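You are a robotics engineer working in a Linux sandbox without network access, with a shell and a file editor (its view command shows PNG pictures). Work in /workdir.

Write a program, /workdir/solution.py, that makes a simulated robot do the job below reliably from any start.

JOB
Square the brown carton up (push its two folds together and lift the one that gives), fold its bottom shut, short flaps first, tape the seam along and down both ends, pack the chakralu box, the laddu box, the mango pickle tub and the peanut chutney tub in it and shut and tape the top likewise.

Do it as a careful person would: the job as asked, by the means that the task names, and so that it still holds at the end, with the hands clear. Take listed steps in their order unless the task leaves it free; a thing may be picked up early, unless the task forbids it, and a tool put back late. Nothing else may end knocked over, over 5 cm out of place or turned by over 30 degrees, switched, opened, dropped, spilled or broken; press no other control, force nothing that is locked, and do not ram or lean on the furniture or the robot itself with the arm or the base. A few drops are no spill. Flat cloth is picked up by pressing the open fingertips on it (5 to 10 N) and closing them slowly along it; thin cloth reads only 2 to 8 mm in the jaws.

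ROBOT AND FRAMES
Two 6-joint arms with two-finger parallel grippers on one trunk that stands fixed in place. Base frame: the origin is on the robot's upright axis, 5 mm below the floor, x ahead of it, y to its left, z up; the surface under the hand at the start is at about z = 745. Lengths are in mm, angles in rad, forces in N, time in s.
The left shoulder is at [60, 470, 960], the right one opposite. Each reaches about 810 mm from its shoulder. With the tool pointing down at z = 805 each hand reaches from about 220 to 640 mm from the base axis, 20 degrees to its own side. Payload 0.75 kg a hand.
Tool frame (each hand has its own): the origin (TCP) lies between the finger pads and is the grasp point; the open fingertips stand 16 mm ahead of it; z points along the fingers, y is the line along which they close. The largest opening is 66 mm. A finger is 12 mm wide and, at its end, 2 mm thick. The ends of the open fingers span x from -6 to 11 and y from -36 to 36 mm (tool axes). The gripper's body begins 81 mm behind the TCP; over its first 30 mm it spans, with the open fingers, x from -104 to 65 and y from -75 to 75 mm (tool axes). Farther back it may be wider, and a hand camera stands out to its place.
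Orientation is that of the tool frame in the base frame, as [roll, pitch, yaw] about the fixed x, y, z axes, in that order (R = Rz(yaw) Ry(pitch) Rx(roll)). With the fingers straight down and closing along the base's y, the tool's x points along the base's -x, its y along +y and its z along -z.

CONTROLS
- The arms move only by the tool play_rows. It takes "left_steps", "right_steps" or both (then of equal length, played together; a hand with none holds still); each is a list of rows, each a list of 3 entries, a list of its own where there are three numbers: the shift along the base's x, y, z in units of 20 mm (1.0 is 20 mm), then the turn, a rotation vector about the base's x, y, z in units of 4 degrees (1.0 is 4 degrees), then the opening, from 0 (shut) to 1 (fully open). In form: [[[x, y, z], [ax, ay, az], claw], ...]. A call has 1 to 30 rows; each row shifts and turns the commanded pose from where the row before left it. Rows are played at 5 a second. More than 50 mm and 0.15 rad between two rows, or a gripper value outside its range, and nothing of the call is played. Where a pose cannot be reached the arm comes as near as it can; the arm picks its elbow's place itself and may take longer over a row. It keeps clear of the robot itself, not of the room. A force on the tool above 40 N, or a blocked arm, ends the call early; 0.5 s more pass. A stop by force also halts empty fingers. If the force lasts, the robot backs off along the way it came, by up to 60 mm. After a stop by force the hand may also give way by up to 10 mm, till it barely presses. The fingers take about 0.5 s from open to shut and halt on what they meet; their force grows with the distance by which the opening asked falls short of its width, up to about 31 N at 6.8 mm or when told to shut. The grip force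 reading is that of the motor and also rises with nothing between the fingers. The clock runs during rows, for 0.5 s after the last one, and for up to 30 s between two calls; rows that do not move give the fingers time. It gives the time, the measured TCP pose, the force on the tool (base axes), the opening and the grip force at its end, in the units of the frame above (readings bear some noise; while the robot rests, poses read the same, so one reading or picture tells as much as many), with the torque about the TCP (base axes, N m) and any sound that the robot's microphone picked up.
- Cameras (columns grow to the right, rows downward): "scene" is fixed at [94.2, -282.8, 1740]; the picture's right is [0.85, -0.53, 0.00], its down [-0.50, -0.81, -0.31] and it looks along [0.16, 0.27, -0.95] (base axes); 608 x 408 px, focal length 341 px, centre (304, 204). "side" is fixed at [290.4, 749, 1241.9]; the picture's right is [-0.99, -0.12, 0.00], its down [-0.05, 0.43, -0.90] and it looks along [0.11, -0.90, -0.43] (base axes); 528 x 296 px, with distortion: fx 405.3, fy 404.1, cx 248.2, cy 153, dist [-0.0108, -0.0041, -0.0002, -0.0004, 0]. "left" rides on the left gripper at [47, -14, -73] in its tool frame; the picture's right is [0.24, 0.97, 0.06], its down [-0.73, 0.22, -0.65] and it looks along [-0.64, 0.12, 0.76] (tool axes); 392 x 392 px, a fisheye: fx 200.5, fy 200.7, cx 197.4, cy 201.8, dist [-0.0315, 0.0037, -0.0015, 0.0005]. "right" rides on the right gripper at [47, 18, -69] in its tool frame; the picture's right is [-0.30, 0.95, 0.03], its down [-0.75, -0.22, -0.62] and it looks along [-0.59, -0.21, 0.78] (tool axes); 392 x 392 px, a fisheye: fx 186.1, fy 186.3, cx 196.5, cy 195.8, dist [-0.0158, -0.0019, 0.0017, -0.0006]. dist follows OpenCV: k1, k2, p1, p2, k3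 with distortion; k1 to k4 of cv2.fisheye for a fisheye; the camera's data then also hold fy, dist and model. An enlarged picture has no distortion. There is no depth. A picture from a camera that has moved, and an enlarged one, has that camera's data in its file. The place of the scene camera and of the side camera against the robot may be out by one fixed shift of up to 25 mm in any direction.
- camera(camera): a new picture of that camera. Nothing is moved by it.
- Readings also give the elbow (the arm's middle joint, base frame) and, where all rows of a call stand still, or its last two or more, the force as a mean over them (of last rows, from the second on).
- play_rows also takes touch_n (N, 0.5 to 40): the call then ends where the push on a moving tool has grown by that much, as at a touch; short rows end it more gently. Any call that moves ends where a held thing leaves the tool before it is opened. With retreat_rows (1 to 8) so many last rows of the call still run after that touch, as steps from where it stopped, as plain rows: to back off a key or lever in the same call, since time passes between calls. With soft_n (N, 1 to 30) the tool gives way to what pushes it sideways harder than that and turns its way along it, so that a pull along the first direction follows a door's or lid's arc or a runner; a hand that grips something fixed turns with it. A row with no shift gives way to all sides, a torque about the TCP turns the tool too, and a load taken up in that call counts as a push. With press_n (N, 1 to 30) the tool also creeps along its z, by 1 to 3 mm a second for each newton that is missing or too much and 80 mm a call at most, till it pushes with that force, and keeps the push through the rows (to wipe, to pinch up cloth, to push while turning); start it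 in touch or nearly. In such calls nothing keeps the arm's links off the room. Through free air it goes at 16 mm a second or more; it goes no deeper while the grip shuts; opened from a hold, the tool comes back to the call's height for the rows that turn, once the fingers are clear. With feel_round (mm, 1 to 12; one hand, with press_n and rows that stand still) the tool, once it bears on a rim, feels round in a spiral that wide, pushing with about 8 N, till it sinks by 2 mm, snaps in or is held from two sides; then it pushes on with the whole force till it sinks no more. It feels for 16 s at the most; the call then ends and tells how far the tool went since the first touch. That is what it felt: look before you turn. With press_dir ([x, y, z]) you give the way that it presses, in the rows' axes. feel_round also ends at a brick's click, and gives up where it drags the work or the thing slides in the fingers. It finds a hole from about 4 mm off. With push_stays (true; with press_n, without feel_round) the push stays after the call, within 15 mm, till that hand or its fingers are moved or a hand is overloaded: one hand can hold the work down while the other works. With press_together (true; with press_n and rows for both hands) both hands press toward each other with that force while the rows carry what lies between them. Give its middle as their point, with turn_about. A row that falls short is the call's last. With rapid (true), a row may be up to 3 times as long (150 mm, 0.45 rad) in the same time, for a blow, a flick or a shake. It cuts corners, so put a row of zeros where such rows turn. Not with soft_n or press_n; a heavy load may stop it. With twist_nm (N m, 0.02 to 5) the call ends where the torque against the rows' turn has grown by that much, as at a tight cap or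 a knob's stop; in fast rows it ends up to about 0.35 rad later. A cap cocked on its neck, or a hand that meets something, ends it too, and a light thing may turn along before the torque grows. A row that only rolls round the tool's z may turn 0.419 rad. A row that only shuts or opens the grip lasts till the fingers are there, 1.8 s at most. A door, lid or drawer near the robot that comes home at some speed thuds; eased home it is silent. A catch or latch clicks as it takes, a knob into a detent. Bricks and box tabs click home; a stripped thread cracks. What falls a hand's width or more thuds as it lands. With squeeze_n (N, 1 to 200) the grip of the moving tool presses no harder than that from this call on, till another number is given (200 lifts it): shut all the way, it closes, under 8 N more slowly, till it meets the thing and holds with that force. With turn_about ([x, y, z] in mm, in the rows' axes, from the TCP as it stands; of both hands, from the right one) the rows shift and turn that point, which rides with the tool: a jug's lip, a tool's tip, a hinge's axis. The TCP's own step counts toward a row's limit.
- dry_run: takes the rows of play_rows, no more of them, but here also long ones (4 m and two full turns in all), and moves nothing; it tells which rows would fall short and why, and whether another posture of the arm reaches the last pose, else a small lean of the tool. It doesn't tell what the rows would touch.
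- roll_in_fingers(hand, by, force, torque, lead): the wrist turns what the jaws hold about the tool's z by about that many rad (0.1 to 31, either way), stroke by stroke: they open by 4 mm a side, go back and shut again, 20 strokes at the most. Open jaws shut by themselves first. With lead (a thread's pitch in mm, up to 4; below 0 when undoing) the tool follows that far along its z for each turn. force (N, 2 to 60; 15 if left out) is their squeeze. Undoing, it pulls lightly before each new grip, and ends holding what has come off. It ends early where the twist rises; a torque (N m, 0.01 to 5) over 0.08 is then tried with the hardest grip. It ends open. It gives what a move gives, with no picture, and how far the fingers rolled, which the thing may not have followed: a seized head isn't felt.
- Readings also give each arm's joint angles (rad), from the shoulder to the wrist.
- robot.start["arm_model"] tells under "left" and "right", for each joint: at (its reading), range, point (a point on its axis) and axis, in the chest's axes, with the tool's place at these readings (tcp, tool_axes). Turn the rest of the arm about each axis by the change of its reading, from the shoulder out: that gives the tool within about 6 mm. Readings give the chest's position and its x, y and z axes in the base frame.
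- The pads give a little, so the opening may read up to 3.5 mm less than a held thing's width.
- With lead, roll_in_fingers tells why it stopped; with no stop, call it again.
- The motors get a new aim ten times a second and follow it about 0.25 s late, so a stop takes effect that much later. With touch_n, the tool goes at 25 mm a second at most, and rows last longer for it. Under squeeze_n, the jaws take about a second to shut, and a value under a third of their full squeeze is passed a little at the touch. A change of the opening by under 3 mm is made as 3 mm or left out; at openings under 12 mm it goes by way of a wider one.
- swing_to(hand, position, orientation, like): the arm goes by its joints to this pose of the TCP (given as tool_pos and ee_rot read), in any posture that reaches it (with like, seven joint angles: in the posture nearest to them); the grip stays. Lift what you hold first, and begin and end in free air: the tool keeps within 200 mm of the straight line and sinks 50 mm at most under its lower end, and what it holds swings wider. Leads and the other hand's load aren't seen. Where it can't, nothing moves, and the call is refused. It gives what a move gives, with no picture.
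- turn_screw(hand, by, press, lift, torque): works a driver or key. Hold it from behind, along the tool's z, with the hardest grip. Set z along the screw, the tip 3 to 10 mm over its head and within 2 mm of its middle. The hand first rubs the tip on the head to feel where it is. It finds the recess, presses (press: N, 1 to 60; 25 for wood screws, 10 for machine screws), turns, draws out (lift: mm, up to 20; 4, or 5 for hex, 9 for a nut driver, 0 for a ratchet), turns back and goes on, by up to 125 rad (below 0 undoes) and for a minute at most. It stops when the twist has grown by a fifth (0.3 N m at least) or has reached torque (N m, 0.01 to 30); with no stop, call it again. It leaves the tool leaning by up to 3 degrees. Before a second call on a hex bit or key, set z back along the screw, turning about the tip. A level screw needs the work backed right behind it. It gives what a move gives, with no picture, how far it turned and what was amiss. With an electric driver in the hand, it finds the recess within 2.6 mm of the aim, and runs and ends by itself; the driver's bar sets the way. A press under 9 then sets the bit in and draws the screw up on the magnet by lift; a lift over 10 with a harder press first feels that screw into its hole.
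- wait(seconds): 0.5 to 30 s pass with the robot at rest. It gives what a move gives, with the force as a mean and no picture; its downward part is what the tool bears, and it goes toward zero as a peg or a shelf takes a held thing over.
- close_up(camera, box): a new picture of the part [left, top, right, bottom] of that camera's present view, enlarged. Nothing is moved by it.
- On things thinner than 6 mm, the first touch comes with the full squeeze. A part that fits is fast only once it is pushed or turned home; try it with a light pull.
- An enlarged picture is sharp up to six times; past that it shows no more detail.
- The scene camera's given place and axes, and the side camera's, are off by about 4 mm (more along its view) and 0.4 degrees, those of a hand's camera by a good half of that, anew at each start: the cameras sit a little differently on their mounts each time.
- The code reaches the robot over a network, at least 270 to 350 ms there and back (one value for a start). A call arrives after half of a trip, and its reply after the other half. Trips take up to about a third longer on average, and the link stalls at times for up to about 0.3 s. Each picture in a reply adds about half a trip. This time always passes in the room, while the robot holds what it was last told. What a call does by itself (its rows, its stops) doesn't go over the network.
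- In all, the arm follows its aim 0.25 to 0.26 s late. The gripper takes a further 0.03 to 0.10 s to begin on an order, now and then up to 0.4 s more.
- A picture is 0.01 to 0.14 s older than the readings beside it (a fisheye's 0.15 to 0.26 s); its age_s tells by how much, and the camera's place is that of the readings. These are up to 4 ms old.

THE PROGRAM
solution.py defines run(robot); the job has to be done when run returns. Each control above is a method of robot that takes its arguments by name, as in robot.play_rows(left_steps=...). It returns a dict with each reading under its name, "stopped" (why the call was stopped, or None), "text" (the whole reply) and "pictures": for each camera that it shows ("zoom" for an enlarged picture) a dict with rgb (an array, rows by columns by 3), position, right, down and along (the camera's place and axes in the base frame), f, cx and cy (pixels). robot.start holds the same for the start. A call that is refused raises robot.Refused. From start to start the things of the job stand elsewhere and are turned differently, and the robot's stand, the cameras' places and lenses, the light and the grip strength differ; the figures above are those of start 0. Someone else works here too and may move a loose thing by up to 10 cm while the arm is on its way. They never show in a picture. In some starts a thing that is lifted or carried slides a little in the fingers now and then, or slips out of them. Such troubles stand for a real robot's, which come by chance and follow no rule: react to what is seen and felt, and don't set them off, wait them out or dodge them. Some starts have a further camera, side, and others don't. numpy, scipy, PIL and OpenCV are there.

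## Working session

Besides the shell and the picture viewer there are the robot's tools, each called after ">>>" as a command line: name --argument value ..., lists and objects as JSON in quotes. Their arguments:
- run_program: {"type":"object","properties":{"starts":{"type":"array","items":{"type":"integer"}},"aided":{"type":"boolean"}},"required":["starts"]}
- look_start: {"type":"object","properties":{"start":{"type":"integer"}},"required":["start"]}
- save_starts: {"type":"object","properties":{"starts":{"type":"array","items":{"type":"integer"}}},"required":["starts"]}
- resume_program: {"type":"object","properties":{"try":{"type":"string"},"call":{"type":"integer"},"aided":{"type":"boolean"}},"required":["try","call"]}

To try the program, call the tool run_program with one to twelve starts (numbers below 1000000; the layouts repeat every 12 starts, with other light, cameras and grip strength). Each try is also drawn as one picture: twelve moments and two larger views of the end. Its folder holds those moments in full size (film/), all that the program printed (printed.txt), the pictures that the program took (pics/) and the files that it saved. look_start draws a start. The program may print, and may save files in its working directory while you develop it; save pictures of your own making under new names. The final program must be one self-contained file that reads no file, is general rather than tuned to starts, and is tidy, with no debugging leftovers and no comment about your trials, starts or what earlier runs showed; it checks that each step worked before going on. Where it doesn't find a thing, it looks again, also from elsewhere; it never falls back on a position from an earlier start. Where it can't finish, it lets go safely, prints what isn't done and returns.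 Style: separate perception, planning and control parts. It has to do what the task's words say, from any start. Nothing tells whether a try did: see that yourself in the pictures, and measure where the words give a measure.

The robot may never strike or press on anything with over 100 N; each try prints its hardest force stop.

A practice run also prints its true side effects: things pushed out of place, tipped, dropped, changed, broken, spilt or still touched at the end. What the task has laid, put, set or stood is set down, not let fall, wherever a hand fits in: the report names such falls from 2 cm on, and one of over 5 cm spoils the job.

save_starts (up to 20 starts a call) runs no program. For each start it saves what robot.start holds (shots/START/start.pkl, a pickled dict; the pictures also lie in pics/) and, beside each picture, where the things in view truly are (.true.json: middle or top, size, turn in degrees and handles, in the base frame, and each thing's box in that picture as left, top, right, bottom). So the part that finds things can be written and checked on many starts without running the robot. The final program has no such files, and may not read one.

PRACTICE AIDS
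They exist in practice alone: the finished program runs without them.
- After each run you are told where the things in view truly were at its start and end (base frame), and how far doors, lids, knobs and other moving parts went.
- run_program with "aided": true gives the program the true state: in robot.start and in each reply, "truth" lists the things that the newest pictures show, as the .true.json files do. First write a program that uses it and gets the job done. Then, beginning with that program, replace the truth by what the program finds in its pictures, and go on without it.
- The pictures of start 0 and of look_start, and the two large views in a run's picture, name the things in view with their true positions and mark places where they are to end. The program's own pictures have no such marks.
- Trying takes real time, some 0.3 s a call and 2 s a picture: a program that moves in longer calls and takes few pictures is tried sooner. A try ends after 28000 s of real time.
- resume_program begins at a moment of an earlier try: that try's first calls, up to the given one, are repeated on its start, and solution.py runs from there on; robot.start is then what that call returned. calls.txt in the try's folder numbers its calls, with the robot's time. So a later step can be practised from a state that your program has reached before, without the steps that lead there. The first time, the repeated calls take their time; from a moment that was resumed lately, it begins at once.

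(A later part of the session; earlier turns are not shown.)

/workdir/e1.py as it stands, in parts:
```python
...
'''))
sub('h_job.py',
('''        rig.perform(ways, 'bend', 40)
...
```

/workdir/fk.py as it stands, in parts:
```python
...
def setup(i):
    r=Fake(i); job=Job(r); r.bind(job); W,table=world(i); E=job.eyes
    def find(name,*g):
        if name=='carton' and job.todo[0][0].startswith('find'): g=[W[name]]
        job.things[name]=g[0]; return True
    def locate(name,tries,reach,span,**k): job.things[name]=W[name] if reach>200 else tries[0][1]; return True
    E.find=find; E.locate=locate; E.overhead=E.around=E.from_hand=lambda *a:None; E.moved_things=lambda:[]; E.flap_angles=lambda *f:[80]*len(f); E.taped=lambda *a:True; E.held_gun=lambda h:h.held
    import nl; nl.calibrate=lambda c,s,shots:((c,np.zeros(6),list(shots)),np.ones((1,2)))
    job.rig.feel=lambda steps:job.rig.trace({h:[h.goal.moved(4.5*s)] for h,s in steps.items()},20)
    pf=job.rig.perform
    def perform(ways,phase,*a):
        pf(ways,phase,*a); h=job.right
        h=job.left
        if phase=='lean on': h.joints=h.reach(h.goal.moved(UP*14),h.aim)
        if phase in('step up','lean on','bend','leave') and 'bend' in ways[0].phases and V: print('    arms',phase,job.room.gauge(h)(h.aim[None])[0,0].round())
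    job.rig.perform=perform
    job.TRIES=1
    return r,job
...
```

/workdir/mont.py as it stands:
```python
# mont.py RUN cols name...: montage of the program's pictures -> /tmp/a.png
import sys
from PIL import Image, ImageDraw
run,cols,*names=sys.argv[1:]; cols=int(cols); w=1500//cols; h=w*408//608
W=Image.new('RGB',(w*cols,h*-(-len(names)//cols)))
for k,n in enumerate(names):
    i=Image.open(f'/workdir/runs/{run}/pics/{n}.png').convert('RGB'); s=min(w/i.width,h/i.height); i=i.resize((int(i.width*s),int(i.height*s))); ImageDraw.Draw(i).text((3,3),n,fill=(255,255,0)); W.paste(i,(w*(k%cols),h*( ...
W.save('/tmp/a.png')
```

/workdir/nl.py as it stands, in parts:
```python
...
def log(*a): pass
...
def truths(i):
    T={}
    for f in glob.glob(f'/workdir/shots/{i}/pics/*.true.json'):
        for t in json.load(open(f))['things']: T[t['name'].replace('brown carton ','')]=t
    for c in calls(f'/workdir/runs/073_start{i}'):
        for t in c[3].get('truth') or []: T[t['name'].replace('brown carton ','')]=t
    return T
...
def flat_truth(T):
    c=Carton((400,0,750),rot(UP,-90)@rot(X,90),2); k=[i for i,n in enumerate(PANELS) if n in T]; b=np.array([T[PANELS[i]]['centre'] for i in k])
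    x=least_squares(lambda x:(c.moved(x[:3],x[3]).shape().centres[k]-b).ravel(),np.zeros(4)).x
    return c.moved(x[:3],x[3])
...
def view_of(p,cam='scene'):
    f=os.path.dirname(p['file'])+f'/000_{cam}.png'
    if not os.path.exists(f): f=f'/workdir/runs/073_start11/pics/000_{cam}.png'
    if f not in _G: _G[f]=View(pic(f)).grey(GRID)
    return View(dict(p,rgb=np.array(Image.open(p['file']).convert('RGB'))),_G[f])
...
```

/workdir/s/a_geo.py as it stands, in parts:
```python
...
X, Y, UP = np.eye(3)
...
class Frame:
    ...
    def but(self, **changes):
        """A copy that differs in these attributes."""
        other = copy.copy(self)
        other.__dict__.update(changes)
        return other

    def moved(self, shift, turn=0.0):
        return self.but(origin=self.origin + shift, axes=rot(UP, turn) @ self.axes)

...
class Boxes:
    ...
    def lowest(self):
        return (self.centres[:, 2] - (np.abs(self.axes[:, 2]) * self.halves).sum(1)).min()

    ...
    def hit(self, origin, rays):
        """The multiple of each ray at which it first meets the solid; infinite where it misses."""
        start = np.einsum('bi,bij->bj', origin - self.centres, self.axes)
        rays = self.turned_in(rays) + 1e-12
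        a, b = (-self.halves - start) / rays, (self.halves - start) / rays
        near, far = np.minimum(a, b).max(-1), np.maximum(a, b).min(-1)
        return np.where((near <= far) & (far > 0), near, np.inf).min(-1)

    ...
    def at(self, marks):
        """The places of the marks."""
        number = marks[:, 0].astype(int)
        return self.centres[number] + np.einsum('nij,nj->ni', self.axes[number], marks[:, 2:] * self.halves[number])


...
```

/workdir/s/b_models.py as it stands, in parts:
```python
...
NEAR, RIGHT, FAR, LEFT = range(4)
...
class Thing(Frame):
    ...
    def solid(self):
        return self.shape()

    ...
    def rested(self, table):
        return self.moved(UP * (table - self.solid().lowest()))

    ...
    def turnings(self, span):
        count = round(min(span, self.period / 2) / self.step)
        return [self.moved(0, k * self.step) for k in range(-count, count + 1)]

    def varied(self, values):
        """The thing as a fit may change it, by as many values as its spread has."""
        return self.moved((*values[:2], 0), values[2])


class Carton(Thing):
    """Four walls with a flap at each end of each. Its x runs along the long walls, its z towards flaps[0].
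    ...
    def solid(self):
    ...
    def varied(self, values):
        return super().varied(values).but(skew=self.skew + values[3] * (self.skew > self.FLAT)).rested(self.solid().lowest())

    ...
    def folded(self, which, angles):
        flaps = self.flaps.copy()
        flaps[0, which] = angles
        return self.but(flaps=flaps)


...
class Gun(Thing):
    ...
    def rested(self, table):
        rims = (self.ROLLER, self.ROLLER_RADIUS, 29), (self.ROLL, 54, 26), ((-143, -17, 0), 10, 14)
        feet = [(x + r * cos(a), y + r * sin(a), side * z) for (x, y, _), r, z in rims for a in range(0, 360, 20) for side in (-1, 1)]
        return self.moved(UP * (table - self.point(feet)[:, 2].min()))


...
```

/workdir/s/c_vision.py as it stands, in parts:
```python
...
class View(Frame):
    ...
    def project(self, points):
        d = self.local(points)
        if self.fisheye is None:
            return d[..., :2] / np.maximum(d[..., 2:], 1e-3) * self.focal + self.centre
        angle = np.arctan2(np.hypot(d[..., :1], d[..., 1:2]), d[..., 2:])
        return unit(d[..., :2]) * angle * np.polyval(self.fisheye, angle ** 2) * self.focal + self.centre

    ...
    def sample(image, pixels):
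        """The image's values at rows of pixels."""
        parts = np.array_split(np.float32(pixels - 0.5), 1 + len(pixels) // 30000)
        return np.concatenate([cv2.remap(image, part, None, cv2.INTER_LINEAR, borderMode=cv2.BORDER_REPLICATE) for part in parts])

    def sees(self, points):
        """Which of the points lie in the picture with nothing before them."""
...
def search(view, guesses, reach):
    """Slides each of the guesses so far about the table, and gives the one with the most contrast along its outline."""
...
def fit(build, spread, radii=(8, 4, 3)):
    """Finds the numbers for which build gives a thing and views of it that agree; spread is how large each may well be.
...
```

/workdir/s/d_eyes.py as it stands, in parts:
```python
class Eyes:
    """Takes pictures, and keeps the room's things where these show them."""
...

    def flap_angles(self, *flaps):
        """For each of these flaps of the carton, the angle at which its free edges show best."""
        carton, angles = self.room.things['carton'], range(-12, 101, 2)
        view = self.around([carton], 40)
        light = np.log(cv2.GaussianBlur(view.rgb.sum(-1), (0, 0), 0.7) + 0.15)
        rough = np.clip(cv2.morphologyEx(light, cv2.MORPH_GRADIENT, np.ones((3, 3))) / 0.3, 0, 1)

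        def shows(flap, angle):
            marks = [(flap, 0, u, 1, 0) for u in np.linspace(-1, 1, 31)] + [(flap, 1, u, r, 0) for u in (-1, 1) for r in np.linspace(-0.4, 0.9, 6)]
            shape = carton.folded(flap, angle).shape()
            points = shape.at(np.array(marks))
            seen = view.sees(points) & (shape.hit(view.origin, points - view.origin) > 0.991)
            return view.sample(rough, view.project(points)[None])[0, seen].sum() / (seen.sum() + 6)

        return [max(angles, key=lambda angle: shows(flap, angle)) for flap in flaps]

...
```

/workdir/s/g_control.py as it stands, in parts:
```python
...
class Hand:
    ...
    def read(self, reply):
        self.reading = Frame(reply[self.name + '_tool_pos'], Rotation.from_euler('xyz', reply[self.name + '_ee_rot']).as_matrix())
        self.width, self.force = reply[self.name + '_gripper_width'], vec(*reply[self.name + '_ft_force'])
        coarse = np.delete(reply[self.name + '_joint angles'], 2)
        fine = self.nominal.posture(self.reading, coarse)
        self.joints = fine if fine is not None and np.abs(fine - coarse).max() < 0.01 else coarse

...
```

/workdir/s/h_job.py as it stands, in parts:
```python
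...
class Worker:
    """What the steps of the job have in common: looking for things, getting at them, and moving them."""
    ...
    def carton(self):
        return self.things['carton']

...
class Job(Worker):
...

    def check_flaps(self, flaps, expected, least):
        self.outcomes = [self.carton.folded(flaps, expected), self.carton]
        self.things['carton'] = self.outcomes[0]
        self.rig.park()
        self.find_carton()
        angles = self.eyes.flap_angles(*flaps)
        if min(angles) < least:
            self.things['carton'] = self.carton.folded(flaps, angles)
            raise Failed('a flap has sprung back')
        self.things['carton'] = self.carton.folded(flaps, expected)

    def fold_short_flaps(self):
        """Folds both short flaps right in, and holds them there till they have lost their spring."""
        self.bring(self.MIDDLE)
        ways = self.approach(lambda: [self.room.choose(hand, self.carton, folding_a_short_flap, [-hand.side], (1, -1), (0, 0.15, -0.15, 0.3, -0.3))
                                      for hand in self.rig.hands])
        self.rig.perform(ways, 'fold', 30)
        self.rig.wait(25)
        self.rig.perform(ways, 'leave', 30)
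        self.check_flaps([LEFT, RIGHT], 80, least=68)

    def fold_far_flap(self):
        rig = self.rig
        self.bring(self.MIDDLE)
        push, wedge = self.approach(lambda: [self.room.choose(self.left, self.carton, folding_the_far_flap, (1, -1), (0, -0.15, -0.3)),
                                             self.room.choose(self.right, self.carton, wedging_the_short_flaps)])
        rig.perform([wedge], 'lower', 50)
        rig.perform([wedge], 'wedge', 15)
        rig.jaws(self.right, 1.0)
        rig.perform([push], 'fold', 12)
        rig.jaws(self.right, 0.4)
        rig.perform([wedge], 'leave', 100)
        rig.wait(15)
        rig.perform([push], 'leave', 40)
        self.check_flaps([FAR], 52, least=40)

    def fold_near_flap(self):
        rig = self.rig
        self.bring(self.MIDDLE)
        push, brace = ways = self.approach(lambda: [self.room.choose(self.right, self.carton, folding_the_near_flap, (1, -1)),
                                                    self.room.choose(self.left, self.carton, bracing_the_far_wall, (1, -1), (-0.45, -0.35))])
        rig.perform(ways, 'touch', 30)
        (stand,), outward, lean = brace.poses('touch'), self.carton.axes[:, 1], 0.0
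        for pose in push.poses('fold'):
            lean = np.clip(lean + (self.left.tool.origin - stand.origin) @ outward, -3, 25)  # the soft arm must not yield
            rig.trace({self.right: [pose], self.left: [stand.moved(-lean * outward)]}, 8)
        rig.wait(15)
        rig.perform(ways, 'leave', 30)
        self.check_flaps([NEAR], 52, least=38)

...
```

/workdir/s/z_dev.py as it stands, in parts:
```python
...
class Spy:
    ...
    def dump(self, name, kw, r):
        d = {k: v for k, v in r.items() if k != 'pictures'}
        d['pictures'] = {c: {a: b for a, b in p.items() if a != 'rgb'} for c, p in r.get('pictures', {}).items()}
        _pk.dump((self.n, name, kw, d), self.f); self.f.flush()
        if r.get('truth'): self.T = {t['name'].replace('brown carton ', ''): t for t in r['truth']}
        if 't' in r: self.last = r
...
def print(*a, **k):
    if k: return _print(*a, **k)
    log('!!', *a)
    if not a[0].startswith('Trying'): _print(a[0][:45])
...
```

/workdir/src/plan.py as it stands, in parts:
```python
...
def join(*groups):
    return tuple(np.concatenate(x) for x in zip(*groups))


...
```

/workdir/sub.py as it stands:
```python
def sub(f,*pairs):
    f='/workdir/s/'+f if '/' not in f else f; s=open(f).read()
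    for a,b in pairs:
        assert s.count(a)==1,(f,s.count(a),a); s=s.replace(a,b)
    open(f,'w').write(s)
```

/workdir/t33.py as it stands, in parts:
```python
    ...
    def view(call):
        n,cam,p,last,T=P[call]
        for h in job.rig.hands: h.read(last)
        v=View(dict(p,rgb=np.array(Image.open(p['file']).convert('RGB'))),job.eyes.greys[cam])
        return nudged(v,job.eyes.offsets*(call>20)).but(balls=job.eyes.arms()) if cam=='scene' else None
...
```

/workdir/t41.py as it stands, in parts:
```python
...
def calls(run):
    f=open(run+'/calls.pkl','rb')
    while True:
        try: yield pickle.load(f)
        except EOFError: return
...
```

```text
truly, at the start (base frame, mm): brown carton middle [431.0, -4.0, 739.0], turned -82.0 degrees; chakralu box middle [413.0, 253.0, 756.0], turned 13.0 degrees; brown carton inside top [387.0, -11.0, 816.0], turned -82.0 degrees; laddu box middle [531.0, 275.0, 755.0], turned 45.0 degrees; mango pickle tub middle [351.0, -387.0, 757.0], turned -74.0 degrees; peanut chutney tub middle [430.0, -307.0, 757.0], turned -84.0 degrees; brown carton left bottom flap middle [342.0, 18.0, 746.0], turned to 0.0 degrees (shut 90.0, open 0.0); brown carton left wall middle [426.0, 31.0, 746.0], turned to 2.0 degrees (shut 90.0, open 0.0); brown carton front bottom flap middle [343.0, -17.0, 739.0], turned to 0.0 degrees (shut 90.0, open 0.0); brown carton back bottom flap middle [365.0, -165.0, 748.0], turned to 0.0 degrees (shut 90.0, open 0.0); brown carton left top flap middle [510.0, 43.0, 746.0], turned to 0.0 degrees (shut 90.0, open 0.0); brown carton back wall middle [453.0, -152.0, 748.0], turned to 178.0 degrees (shut 90.0, open 0.0); brown carton front top flap middle [519.0, 9.0, 739.0], turned to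 0.0 degrees (shut 90.0, open 0.0); brown carton back top flap middle [541.0, -139.0, 748.0], turned to 0.0 degrees (shut 90.0, open 0.0)
truly, at the end (base frame, mm): brown carton middle [483.0, -132.0, 790.0], turned -52.0 degrees; chakralu box middle [492.0, -215.0, 763.0], turned -144.0 degrees; brown carton inside top [423.0, -179.0, 745.0], turned -52.0 degrees; laddu box middle [412.0, -106.0, 762.0], turned 39.0 degrees; mango pickle tub middle [452.0, -154.0, 760.0], turned -99.0 degrees; peanut chutney tub middle [393.0, -201.0, 760.0], turned 101.0 degrees; brown carton back wall middle [362.0, -226.0, 790.0], turned to 89.9 degrees (shut 90.0, open 0.0); brown carton back top flap middle [392.0, -203.0, 840.0], turned to 90.2 degrees (shut 90.0, open 0.0); brown carton right top flap middle [468.0, -237.0, 836.0], turned to 90.0 degrees (shut 90.0, open 0.0)
truly, parts that move: brown carton left bottom flap turns from 90 (shut) to 0 (open) degrees: 0 at the start, 0 to 129.3 on the way, 89.7 at the end; brown carton left wall turns from 90 (shut) to 0 (open) degrees: 2 at the start, 2 to 135 on the way, 90.1 at the end; brown carton front bottom flap turns from 90 (shut) to 0 (open) degrees: 0 at the start, -1 to 90.3 on the way, 90 at the end; brown carton back bottom flap turns from 90 (shut) to 0 (open) degrees: 0 at the start, 0 to 90.6 on the way, 90 at the end; brown carton left top flap turns from 90 (shut) to 0 (open) degrees: 0 at the start, -1.3 to 126 on the way, 90 at the end; brown carton back wall turns from 90 (shut) to 0 (open) degrees: 178 at the start, 45 to 178 on the way, 89.9 at the end; brown carton front top flap turns from 90 (shut) to 0 (open) degrees: 0 at the start, -1.4 to 90.6 on the way, 90.3 at the end; brown carton back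 top flap turns from 90 (shut) to 0 (open) degrees: 0 at the start, -0.7 to 90.3 on the way, 90.2 at the end
Trying to tape the top: the right hand has no room or reach for taping.
The carton is packed and taped.

start 107: the program ran to its end; ended at 2225 s after 815 calls; force stops 0; side effects: none; picture: runs/106_start107/film.png
truly, at the start (base frame, mm): chakralu box middle [569.0, 262.0, 762.0], turned -157.0 degrees; brown carton inside top [402.0, 43.0, 820.0], turned -79.0 degrees; laddu box middle [435.0, 315.0, 760.0], turned -155.0 degrees; mango pickle tub middle [531.0, -264.0, 761.0], turned -56.0 degrees; peanut chutney tub middle [350.0, -313.0, 761.0], turned -83.0 degrees; brown carton back bottom flap middle [386.0, -113.0, 753.0], turned to 0.0 degrees (shut 90.0, open 0.0); brown carton right bottom flap middle [396.0, -147.0, 746.0], turned to -0.0 degrees (shut 90.0, open 0.0); brown carton back wall middle [474.0, -96.0, 753.0], turned to 178.0 degrees (shut 90.0, open 0.0); brown carton right wall middle [480.0, -131.0, 746.0], turned to 2.0 degrees (shut 90.0, open 0.0); brown carton left bottom flap middle [356.0, 70.0, 750.0], turned to 0.0 degrees (shut 90.0, open 0.0); brown carton front bottom flap middle [359.0, 35.0, 744.0], turned to 0.0 degrees (shut 90.0, open 0.0); brown carton left wall middle [440.0, 85.0, 750.0], turned to 2.0 degrees (shut 90.0, open 0.0); brown carton right top flap middle [563.0, -115.0, 746.0], turned to -0.0 degrees (shut 90.0, open 0.0); brown carton back top flap middle [561.0, -80.0, 753.0], turned to 0.0 degrees (shut 90.0, open 0.0); brown carton left top flap middle [523.0, 101.0, 750.0], turned to 0.0 degrees (shut 90.0, open 0.0); brown carton front top flap middle [533.0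, 67.0, 744.0], turned to 0.0 degrees (shut 90.0, open 0.0)
truly, at the end (base frame, mm): brown carton middle [481.0, -73.0, 794.0], turned -58.0 degrees; chakralu box middle [481.0, -161.0, 769.0], turned -147.0 degrees; brown carton inside top [415.0, -113.0, 750.0], turned -58.0 degrees; laddu box middle [402.0, -34.0, 768.0], turned 32.0 degrees; mango pickle tub middle [446.0, -91.0, 765.0], turned -58.0 degrees; peanut chutney tub middle [385.0, -132.0, 765.0], turned 67.0 degrees; red tape gun middle [482.0, -432.0, 771.0], turned -3.0 degrees
truly, parts that move: brown carton back bottom flap turns from 90 (shut) to 0 (open) degrees: 0 at the start, 0 to 90.5 on the way, 90 at the end; brown carton right bottom flap turns from 90 (shut) to 0 (open) degrees: -0 at the start, -0 to 133.4 on the way, 89.7 at the end; brown carton back wall turns from 90 (shut) to 0 (open) degrees: 178 at the start, 45 to 178 on the way, 90.1 at the end; brown carton right wall turns from 90 (shut) to 0 (open) degrees: 2 at the start, 2 to 135 on the way, 89.9 at the end; brown carton left bottom flap turns from 90 (shut) to 0 (open) degrees: 0 at the start, 0 to 126.9 on the way, 89.7 at the end; brown carton front bottom flap turns from 90 (shut) to 0 (open) degrees: 0 at the start, -0.9 to 90.3 on the way, 90 at the end; brown carton left wall turns from 90 (shut) to 0 (open) degrees: 2 at the start, 2 to 135 on the way, 89.9 at the end; brown carton right top flap turns from 90 (shut) to 0 (open) degrees: -0 at the start, -0.6 to 130.8 on the way, 90 at the end
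The carton is packed and taped.
```

```bash
cd /workdir && cp -r s old/s_106 && cp solution.py old/solution_106.py; cat > pl.py <<'P'
# pl.py RUN t0 t1: the pictures of a try with call number and time
import glob,os,sys
run='/workdir/runs/'+sys.argv[1]
L=[l.split() for l in open(run+'/calls.txt') if l[0].isdigit()]
P=[l for l in L if l[3] in('camera','close_up')]
fs=[f for f in sorted(glob.glob(run+'/pics/*.png'),key=lambda f:int(os.path.basename(f).split('_')[0])) if '/000_' not in f]
print(' '.join('%s:%.0f:%s'%(p[0],float(p[1]),os.path.basename(f)[:-4]) for p,f in zip(P,fs) if float(sys.argv[2])<float(p[1])<float(sys.argv[3])))
P
python3 pl.py 106_start96 1100 1900; echo; python3 pl.py 106_start104 1800 3100
```

```text
404:1107:460_zoom 409:1123:466_zoom 421:1159:478_zoom 426:1173:483_zoom 439:1210:497_zoom 443:1219:501_zoom 451:1243:510_zoom 453:1245:512_left 458:1255:517_left 465:1271:524_zoom 473:1294:532_zoom 474:1295:533_zoom 480:1312:540_zoom 484:1318:544_zoom 491:1341:551_zoom 493:1343:553_left 496:1346:556_left 504:1371:564_zoom 512:1394:573_zoom 513:1395:574_zoom 519:1411:580_zoom 523:1421:584_zoom 530:1443:591_zoom 532:1445:593_right 536:1452:597_right 544:1476:606_zoom 552:1499:614_zoom 553:1500:615_zoom 557:1509:619_zoom 559:1511:621_right 562:1515:624_right 572:1544:635_zoom 580:1567:643_zoom 581:1568:644_zoom 586:1583:649_zoom 590:1592:653_zoom 600:1624:664_zoom 609:1677:673_zoom 610:1678:674_zoom 616:1697:680_zoom 631:1763:696_zoom 632:1763:697_zoom 637:1768:702_zoom 638:1769:703_zoom 645:1792:710_zoom 660:1857:726_zoom 661:1858:727_zoom 666:1863:732_zoom 667:1864:733_zoom 674:1886:740_zoom

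699:1866:766_zoom 700:1866:767_zoom 706:1887:773_zoom 726:1954:793_zoom 727:1955:794_zoom 733:1972:801_zoom 737:1980:805_zoom 746:2007:814_zoom 748:2009:816_right 751:2012:819_right 766:2057:834_zoom 768:2062:837_zoom 769:2063:838_right 814:2173:884_zoom 815:2174:885_zoom 816:2175:886_zoom 820:2184:890_zoom 822:2186:892_right 825:2190:895_right 840:2234:910_zoom 842:2240:912_zoom 843:2240:913_right 887:2350:958_zoom 888:2351:959_zoom 889:2351:960_zoom 893:2361:964_zoom 895:2363:966_right 898:2366:969_right 913:2411:984_zoom 915:2417:987_zoom 916:2417:988_right 961:2529:1033_zoom 962:2530:1034_zoom 963:2531:1035_zoom 967:2541:1039_zoom 969:2542:1041_right 972:2546:1045_right 987:2590:1060_zoom 989:2596:1062_zoom 990:2596:1063_right 1010:2651:1083_zoom 1011:2652:1084_zoom 1012:2652:1085_zoom 1018:2670:1091_zoom 1022:2676:1095_zoom 1031:2704:1105_zoom 1033:2706:1107_right 1038:2715:1112_right 1053:2759:1127_zoom 1055:2764:1129_zoom 1056:2765:1130_right 1106:2916:1181_zoom 1107:2917:1182_zoom 1108:2918:1183_zoom 1112:2927:1187_left 1119:2945:1194_right 1122:2952:1197_zoom 1128:2971:1203_zoom 1132:2978:1208_zoom 1140:3003:1216_zoom 1142:3005:1218_right 1147:3014:1223_right 1158:3037:1234_zoom
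```

```bash
cd /workdir && python3 mont.py 106_start96 3 517_left 524_zoom 533_zoom 674_zoom 697_zoom 727_zoom; cp /tmp/a.png /tmp/b.png; python3 mont.py 106_start104 4 837_zoom 838_right 885_zoom 912_zoom 913_right 959_zoom 987_zoom 1034_zoom 1062_zoom 1063_right 1129_zoom 1130_right 1183_zoom 1187_left 1194_right 1234_zoom; for r in 769,800 843,872 916,946 1056,1090; do sed -n ${r}p runs/106_start104/calls.txt | awk '{printf "%.1f ", $2-p; p=$2} END{print ""}'; done
```

```text
2062.8 2.5 1.9 1.4 1.4 1.4 1.4 2.4 2.3 1.8 1.4 1.5 1.4 1.4 2.4 2.3 1.8 1.5 1.4 1.4 1.5 2.4 5.2 5.2 5.3 5.0 2.7 1.0 2.6 1.2 2.6 1.2 
2240.2 2.3 1.8 1.5 1.4 1.4 1.4 2.5 2.2 1.8 1.5 1.4 1.4 1.4 2.5 2.2 1.8 1.4 1.6 1.4 1.4 2.4 5.3 5.2 5.2 5.0 2.7 1.0 2.6 1.0 
2417.2 2.5 1.8 1.5 1.4 1.4 1.4 2.4 2.3 1.8 1.5 1.4 1.4 1.5 2.4 2.2 1.8 1.4 1.4 1.5 1.4 2.4 5.2 5.3 5.2 5.2 2.7 1.0 2.6 1.0 2.9 
2764.9 2.5 1.8 1.9 2.2 1.8 1.8 2.2 1.8 1.9 5.2 5.3 5.2 5.0 4.1 3.8 5.1 5.2 4.6 4.7 4.4 2.5 1.8 1.5 1.4 2.0 2.0 2.1 2.0 1.9 2.2 2.2 3.6 3.6 1.9 
```

View /tmp/b.png

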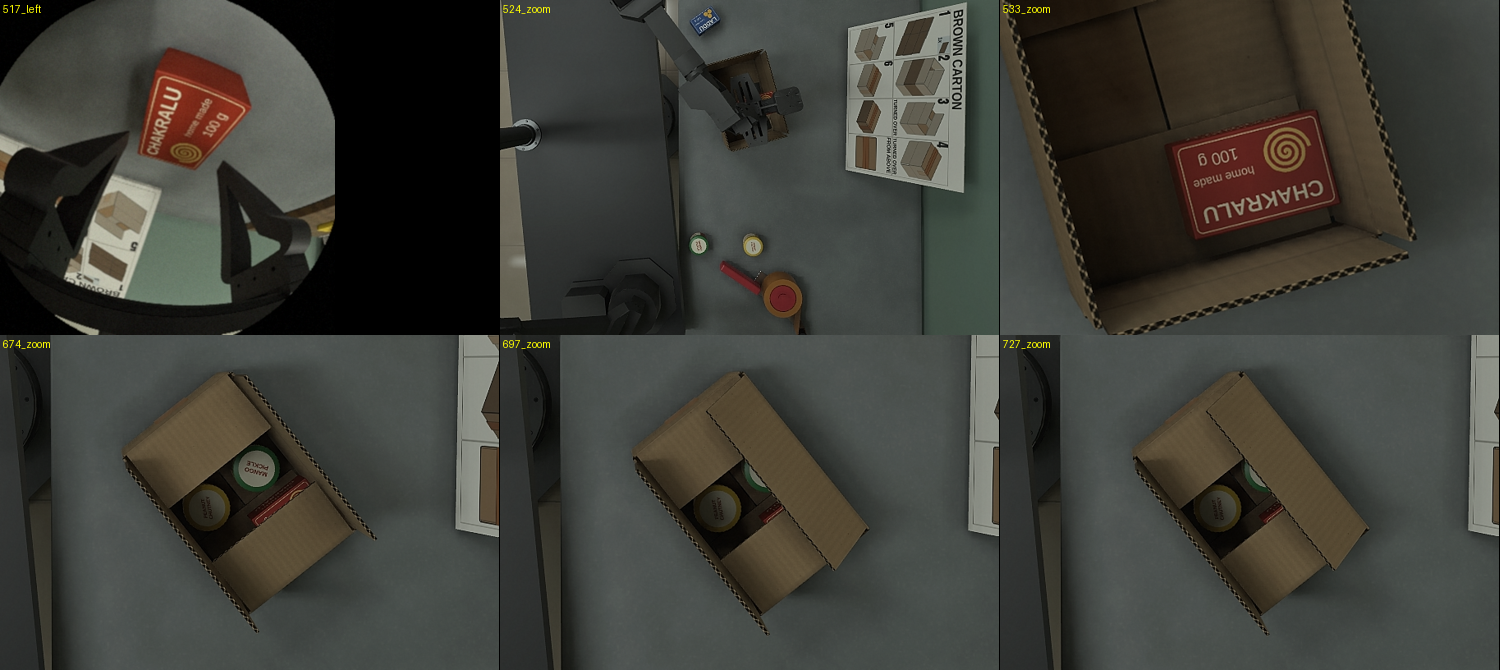

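View /tmp/a.png

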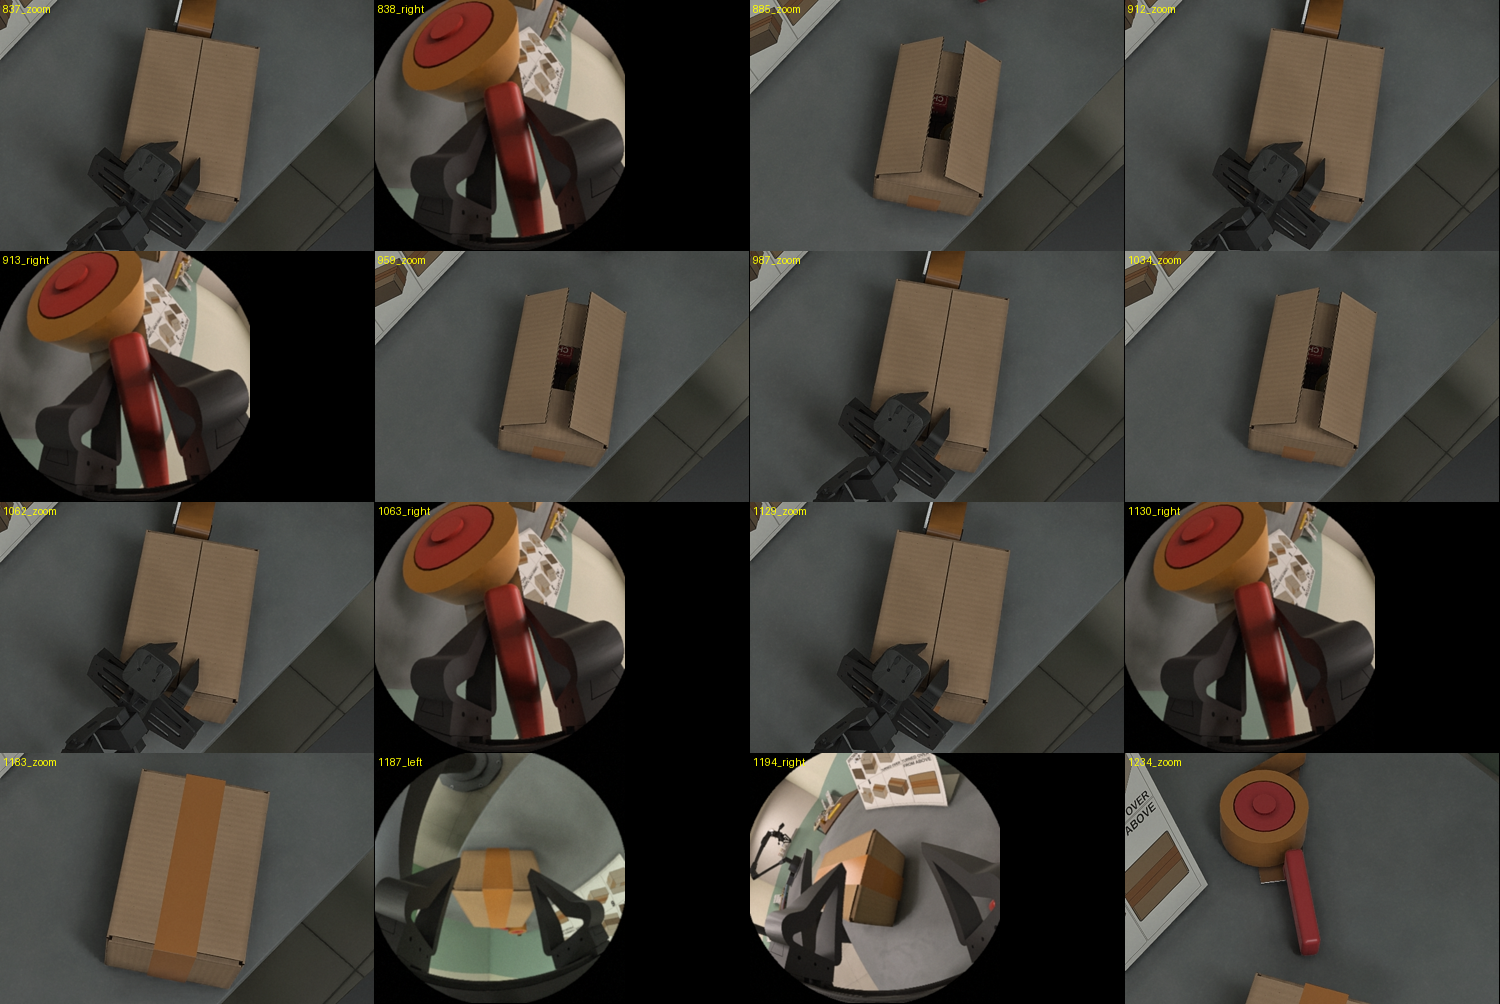

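```bash
cd /workdir && grep -l flap_angles *.py | head; cat > t53.py <<'P'
# collects the pictures of the flap checks with the carton's place -> /tmp/flaps.pkl
from nl import *
TAB={i:flat_truth(truths(i)).solid().lowest() for i in range(12)}
out=[]
for run in sys.argv[2:]:
    start=int(run.split('start')[1]); table=TAB[start%12]
    L=[l.split() for l in open(run+'/calls.txt') if l[0].isdigit()]
    fs=[f for f in sorted(glob.glob(run+'/pics/*.png'),key=lambda f:int(os.path.basename(f).split('_')[0])) if '/000_' not in f]
    P=dict(zip([int(l[0]) for l in L if l[3] in('camera','close_up')],fs)); T=[0]+[float(l[1]) for l in L]
    waits=[(int(l[0]),T[k+1]-T[k]) for k,l in enumerate(L) if l[3]=='wait' and T[k+1]-T[k]>15]
    kinds=''.join('S' if d>24 else 'l' for n,d in waits)
    if not 'SllSll'.startswith(kinds) and start!=96: print(run,kinds); continue
    for k,(n,d) in enumerate(waits[:6]):
        stage=k%3 if not(start==96 and k==5) else 1
        zs=[m for m in P if m>n]
        if len(zs)<2: continue
        v=view_of(dict(json.load(open(P[zs[1]][:-4]+'.json')),file=P[zs[1]]))
        c=Carton(Worker.MIDDLE.origin,Worker.MIDDLE.axes,90)
        if k>=3: c.flaps[1]=90
        c.flaps[0]=[[0,80,0,80],[0,80,52,80],[52,80,52,80]][stage]
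        g=search(v,c.rested(table).turnings(12),50)
        def b(x): return g.varied(x[:4]).moved(UP*x[4]),[v]
        x,((fo,so),)=fit(b,(8,8,3,1.5,12)); c=b(x)[0]
        if fo<0.6*so: print(run,k,fo,so); continue
        out.append((P[zs[1]],stage,c.origin,c.axes,c.skew,c.flaps))
pickle.dump(out,open(sys.argv[1],'wb')); print(len(out))
P
(python3 t53.py /tmp/flaps1.pkl runs/105_* runs/106_* > /tmp/a.txt 2>&1 & python3 t53.py /tmp/flaps2.pkl runs/093_* runs/097_* runs/103_* > /tmp/b.txt 2>&1; wait); tail -20 /tmp/a.txt /tmp/b.txt
```

```text
fk.py
solution.pytail: option used in invalid context -- 2
```

```bash
cd /workdir && cat /tmp/a.txt /tmp/b.txt | tail -n 20; cat > t54.py <<'P'
from nl import *
D=pickle.load(open('/tmp/flaps1.pkl','rb'))+pickle.load(open('/tmp/flaps2.pkl','rb'))
class R: pass
res=collections.defaultdict(list)
for f,stage,o,a,sk,fl in D:
    v=view_of(dict(json.load(open(f[:-4]+'.json')),file=f)); c=Carton(o,a,sk).but(flaps=fl)
    E=Eyes.__new__(Eyes); E.room=R(); E.room.things={'carton':c}; E.around=lambda *a:v
    which=[[LEFT,RIGHT,FAR,NEAR],[FAR,NEAR],[NEAR,FAR]][stage]
    for k,x in zip(which,E.flap_angles(*which)):
        res[stage,k].append(x); want={0:0,52:52,80:86}[int(fl[0,k])]
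        if abs(x-want)>11: print(f[5:],stage,'NRFL'[k],want,x)
for k in sorted(res): print(k[0],'NRFL'[k[1]],np.percentile(res[k],[0,5,50,95,100]),len(res[k]))
P
python3 t54.py | tail -n 50
```

```text
138
runs/093_start55 Slll
180
093_start53/pics/275_zoom.png 0 L 86 74
093_start53/pics/836_zoom.png 0 L 86 72
093_start54/pics/738_zoom.png 0 L 86 72
093_start56/pics/353_zoom.png 0 L 86 72
093_start56/pics/777_zoom.png 0 L 86 72
093_start57/pics/294_zoom.png 0 L 86 72
093_start57/pics/294_zoom.png 0 R 86 74
093_start57/pics/665_zoom.png 0 L 86 70
093_start59/pics/280_zoom.png 0 L 86 74
093_start59/pics/712_zoom.png 0 L 86 74
097_start60/pics/275_zoom.png 0 L 86 70
097_start60/pics/698_zoom.png 0 L 86 72
097_start61/pics/274_zoom.png 0 L 86 74
097_start61/pics/711_zoom.png 0 L 86 74
097_start63/pics/331_zoom.png 0 L 86 74
097_start64/pics/263_zoom.png 0 L 86 74
097_start64/pics/709_zoom.png 0 L 86 74
097_start67/pics/282_zoom.png 0 L 86 74
097_start67/pics/703_zoom.png 0 L 86 68
097_start68/pics/278_zoom.png 0 L 86 72
097_start68/pics/660_zoom.png 0 L 86 74
097_start69/pics/277_zoom.png 0 L 86 72
097_start69/pics/683_zoom.png 0 L 86 74
097_start70/pics/284_zoom.png 0 L 86 70
103_start72/pics/287_zoom.png 0 L 86 74
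103_start72/pics/672_zoom.png 0 L 86 74
103_start73/pics/276_zoom.png 0 L 86 74
103_start73/pics/700_zoom.png 0 L 86 74
103_start74/pics/282_zoom.png 0 L 86 74
103_start74/pics/660_zoom.png 0 L 86 72
103_start75/pics/279_zoom.png 0 L 86 74
103_start76/pics/274_zoom.png 0 L 86 72
103_start76/pics/703_zoom.png 0 L 86 74
103_start79/pics/296_zoom.png 0 L 86 70
103_start79/pics/707_zoom.png 0 L 86 74
103_start80/pics/284_zoom.png 0 L 86 74
103_start81/pics/289_zoom.png 0 L 86 74
103_start81/pics/675_zoom.png 0 L 86 74
103_start82/pics/301_zoom.png 0 L 86 74
103_start82/pics/670_zoom.png 0 L 86 74
103_start83/pics/275_zoom.png 0 L 86 74
103_start83/pics/694_zoom.png 0 L 86 74
0 N [-2. -2.  0.  2.  4.] 106
0 R [74. 76. 78. 80. 82.] 106
0 F [-2. -2.  0.  0.  0.] 106
0 L [60. 70. 74. 78. 80.] 106
1 N [-2. -2.  0.  2.  2.] 107
1 F [52. 52. 52. 54. 54.] 107
2 N [48. 50. 52. 52. 54.] 105
2 F [50. 50. 52. 52. 54.] 105
```

```bash
cd /workdir && cat > t55.py <<'P'
from nl import *
D=pickle.load(open('/tmp/flaps1.pkl','rb'))+pickle.load(open('/tmp/flaps2.pkl','rb'))
def profile(view,carton,flap):
    light = np.log(cv2.GaussianBlur(view.rgb.sum(-1), (0, 0), 0.7) + 0.15)
    rough = np.clip(cv2.morphologyEx(light, cv2.MORPH_GRADIENT, np.ones((3, 3))) / 0.3, 0, 1)
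    def shows(flap, angle):
        marks = [(flap, 0, u, 1, 0) for u in np.linspace(-1, 1, 31)] + [(flap, 1, u, r, 0) for u in (-1, 1) for r in np.linspace(-0.4, 0.9, 6)]
        shape = carton.folded(flap, angle).shape()
        points = shape.at(np.array(marks))
        seen = view.sees(points) & (shape.hit(view.origin, points - view.origin) > 0.991)
        return view.sample(rough, view.project(points)[None])[0, seen].sum() / (seen.sum() + 6)
    return np.array([shows(flap,a) for a in range(-12,101,2)])
A=np.arange(-12,101,2); M=[]
for f,stage,o,a,sk,fl in D:
    v=view_of(dict(json.load(open(f[:-4]+'.json')),file=f)); c=Carton(o,a,sk).but(flaps=fl)
    for k in [[LEFT,RIGHT],[FAR],[NEAR]][stage]:
        p=profile(v,c,k); ok=A>=[68,40,38][stage]; M.append((p[ok].max()-p[~ok].max(),f[5:],'NRFL'[k],p[ok].max(),A[ok][p[ok].argmax()],A[~ok][p[~ok].argmax()]))
        if '106_start96' in f and stage==1: print(f,o,(p*100).round().astype(int))
for m in sorted(M)[:14]: print('%.2f %s %s %.2f at %d, other %d'%m)
print(np.percentile([m[3] for m in M],[0,1,5,50]))
P
python3 t55.py; grep -h "leave" runs/103_start7[2-5]/log.txt | grep -o "\[0, [0-9]*, 0, [0-9]*\]" | sort | uniq -c
```

```text
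runs/106_start96/pics/319_zoom.png [ 431.8 -123.2  881.5] [ 7  6  7  7  8  7  8  8 12 52 21 12 10 10 10  9  8  7  8  8 10 10  8  9  9 11 13 12 14 19 28 74 80 71 31 23 20 21 22 22 22 22 21 20 19 20 23 23 22 19 17 18 20 18 19 20 21]
runs/106_start96/pics/697_zoom.png [ 429.6 -125.6  807.6] [14 11  9  8  9 13 14 13 25 72 21 11 11 12  9  8 10 11 12 12 12 10 12 12 13 14 15 16 18 21 27 74 80 74 35 33 32 31 31 30 31 29 26 23 23 25 25 23 23 23 22 20 21 20 22 22 21]
runs/106_start96/pics/727_zoom.png [ 429.5 -125.4  808.2] [13 11 10  8  9 13 13 13 26 72 20 11 11 11  9  9  9 10 12 12 12 11 12 12 13 15 16 17 18 20 27 73 81 75 36 33 32 31 32 31 30 29 26 22 24 25 25 23 23 23 22 21 22 22 23 22 22]
-0.00 105_start92/pics/680_zoom.png L 0.79 at 70, other 60
0.00 103_start78/pics/724_zoom.png L 0.74 at 76, other 60
0.00 097_start67/pics/282_zoom.png L 0.87 at 74, other 66
0.00 106_start107/pics/299_zoom.png L 0.88 at 78, other 66
0.00 106_start104/pics/742_zoom.png L 0.81 at 74, other 64
0.01 097_start67/pics/703_zoom.png L 0.87 at 68, other 66
0.01 106_start104/pics/306_zoom.png L 0.87 at 76, other 58
0.01 093_start56/pics/353_zoom.png L 0.86 at 72, other 66
0.02 097_start70/pics/284_zoom.png L 0.86 at 70, other 66
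0.02 103_start78/pics/308_zoom.png L 0.85 at 76, other 60
0.02 106_start107/pics/685_zoom.png L 0.81 at 80, other 66
0.03 105_start94/pics/284_zoom.png L 0.85 at 76, other 66
0.03 093_start56/pics/777_zoom.png L 0.78 at 72, other 66
0.03 103_start76/pics/274_zoom.png L 0.84 at 72, other 66
[0.6 0.7 0.7 0.8]
     11 [0, 0, 0, 0]
      1 [0, 77, 0, 76]
      1 [0, 79, 0, 74]
      1 [0, 79, 0, 75]
      1 [0, 79, 0, 77]
      1 [0, 79, 0, 78]
```

```bash
cd /workdir && python3 - <<'P'
s=open('t55.py').read()
s=s[:s.index("for f,stage")]+'''
for f,stage,o,a,sk,fl in D:
    v=view_of(dict(json.load(open(f[:-4]+'.json')),file=f)); c=Carton(o,a,sk).but(flaps=fl)
    for k in [[FAR,NEAR],[NEAR],[]][stage]:
        p=profile(v,c,k); ok=A>=38; M.append((p[~ok].max()-p[ok].max(),f[5:],'NRFL'[k],p[ok].max(),A[ok][p[ok].argmax()],A[~ok][p[~ok].argmax()]))
for m in sorted(M)[:6]: print('%.2f %s %s %.2f at %d, other %d'%m)
'''
exec(s)
P
```

```text
0.33 105_start88/pics/720_zoom.png N 0.46 at 100, other 0
0.34 105_start86/pics/666_zoom.png N 0.44 at 100, other -2
0.35 105_start91/pics/752_zoom.png N 0.41 at 100, other 0
0.36 097_start69/pics/683_zoom.png F 0.39 at 100, other -2
0.36 106_start98/pics/655_zoom.png N 0.44 at 100, other 0
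0.37 105_start84/pics/690_zoom.png N 0.36 at 100, other 0
```

```bash
cd /workdir && python3 - <<'P'
import sys; sys.path.insert(0,'/workdir')
from sub import sub
sub('d_eyes.py',
('''    def flap_angles(self, *flaps):
        """For each of these flaps of the carton, the angle at which its free edges show best."""
''','''    def flap_angles(self, flaps, expected):
        """For each of these flaps of the carton, the angle at which its free edges show best.
        As a flap's hinge can look just like its edge, an angle near the expected one is preferred."""
'''),
("key=lambda angle: shows(flap, angle))","key=lambda angle: shows(flap, angle) + 0.16 * (abs(angle - expected) <= 10))"))
sub('h_job.py',
("def check_flaps(self, flaps, expected, least):","def check_flaps(self, flaps, expected):"),
("flap_angles(*flaps)","flap_angles(flaps, expected)"),
("if min(angles) < least:","if min(angles) < expected - 12:"),
(", least=68)",")"),(", least=40)",")"),(", least=38)",")"))
P
sed -i 's/E.flap_angles=lambda \*f:\[80\]\*len(f)/E.flap_angles=lambda f,e:[80]*len(f)/' fk.py; grep -n "flap_angles" s/z_dev.py | cut -c1-200; sed -n 44,99p s/z_dev.py | cut -c1-260
```

```text
61:for _n in ('flap_angles', 'moved_things', 'taped'):
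    t = true_thing(name, c); out = [name.split()[0], c.origin, '%.1f' % c.yaw]
    if name == 'carton': out += ['roll', c.roll, 'skew %.0f' % c.skew]
    if t is not None:
        out += ['| err', c.origin - t.origin, '%.1f' % wrap(c.yaw - t.yaw, c.period or 1e-9)]
        out += ['roll', t.roll, 'tip %.0f' % math.degrees(math.asin(t.axes[2, 0])), 'skew %.0f' % t.skew, t.flaps.round().astype(int).tolist()] if name == 'carton' else ['tilt', t.tilt]
    return out
def hook(cls, name):
    def deco(fn):
        old = getattr(cls, name); new = lambda *a, **k: fn(old, *a, **k); new.__name__ = name; setattr(cls, name, new)
    return deco
_fit = fit
def fit(*a, **k):
    r = _fit(*a, **k); D.setdefault('fits', []).append(r[1].sum(0).tolist()); D['x'] = r[0]; return r
@hook(Eyes, 'locate')
def _(old, e, name, tries, reach, span, *a, **k):
    D['fits'] = []; ok = old(e, name, tries, reach, span, *a, **k); best = max(D['fits'], key=lambda f: f[0] / (f[1] + 10), default=None)
    log('  see', *(tell(name, e.room.things[name]) if ok else [name, 'NOT FOUND']), best, 'r%d' % reach); return ok
for _n in ('flap_angles', 'moved_things', 'taped'):
    @hook(Eyes, _n)
    def _(old, e, *a):
        r = old(e, *a)
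        if r != []: log('  ', old.__name__, r)
        return r
def true_gun(guess):
    g = D['spy'].T['red tape gun']; gc = np.array(g['centre']); h = np.array(g['handles'][0])
    def res(x):
        A = from_rotvec(x) @ guess
        cands = [math.degrees(math.atan2(A[1, k], A[0, k])) for k in (0, 1)]
        yaw = min(((c - g['yaw'] + 90) % 180 - 90 for c in cands), key=abs) if abs(A[2, 0]) > 0.7 else (cands[0] - g['yaw'] + 90) % 180 - 90
        return np.r_[gc + A @ vec(-93.7, -17.7, 0) - h, 0.02 * yaw, np.degrees(np.arccos(A[2, 2])) - g.get('tilt', 0), 3 * x]
    return Gun(gc, from_rotvec(least_squares(res, np.zeros(3)).x) @ guess).moved(*D.get('conv', (0, 0)))
@hook(Eyes, 'held_gun')
def _(old, e, hand):
    D['fits'] = []
    try: r = old(e, hand)
    finally: log('  held gun', D['x'], D['fits'])
    g = hand.tool.outer(r)
    if 'red tape gun' in D['spy'].T: log('    roller err', (g.point(Gun.ROLLER) - true_gun(g.axes).point(Gun.ROLLER)) @ e.room.things['carton'].axes)
    return r
@hook(Way, 'hemmed')
def _(old, w, g):
    old(w, g); w.why = getattr(w, 'why', {}) | {k.split()[0]: round(float(x)) for k, x in g.items() if x < 8}
@hook(Worker, 'approach')
def _(old, job, plan):
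    ways = old(job, plan); log(' at', list(ways[0].phases)[1:4], *['%s %s %.2f' % (w.hand.name[0], w.why or '', w.ease) for w in ways]); return ways
@hook(Rig, 'perform')
def _(old, rig, ways, phase, *a):
    try: old(rig, ways, phase, *a)
    finally:
        out = []
        for w in ways:
            h = w.hand
            if phase not in w.phases: continue
            out += [h.name[0], (h.tool.origin - w.poses(phase)[-1].origin) @ w.frame.axes, 'F%.0f w%.0f' % (np.linalg.norm(D['spy'].last[h.name + '_ft_force']), h.width)]
            if isinstance(h.held, Gun) and 'cut' in w.phases and 'red tape gun' in D['spy'].T: out += ['roller', w.frame.local(true_gun(h.tool.outer(h.held).axes).point(Gun.ROLLER))]
        c = rig.room.things.get('carton'); t = c and true_thing('carton', c)
```

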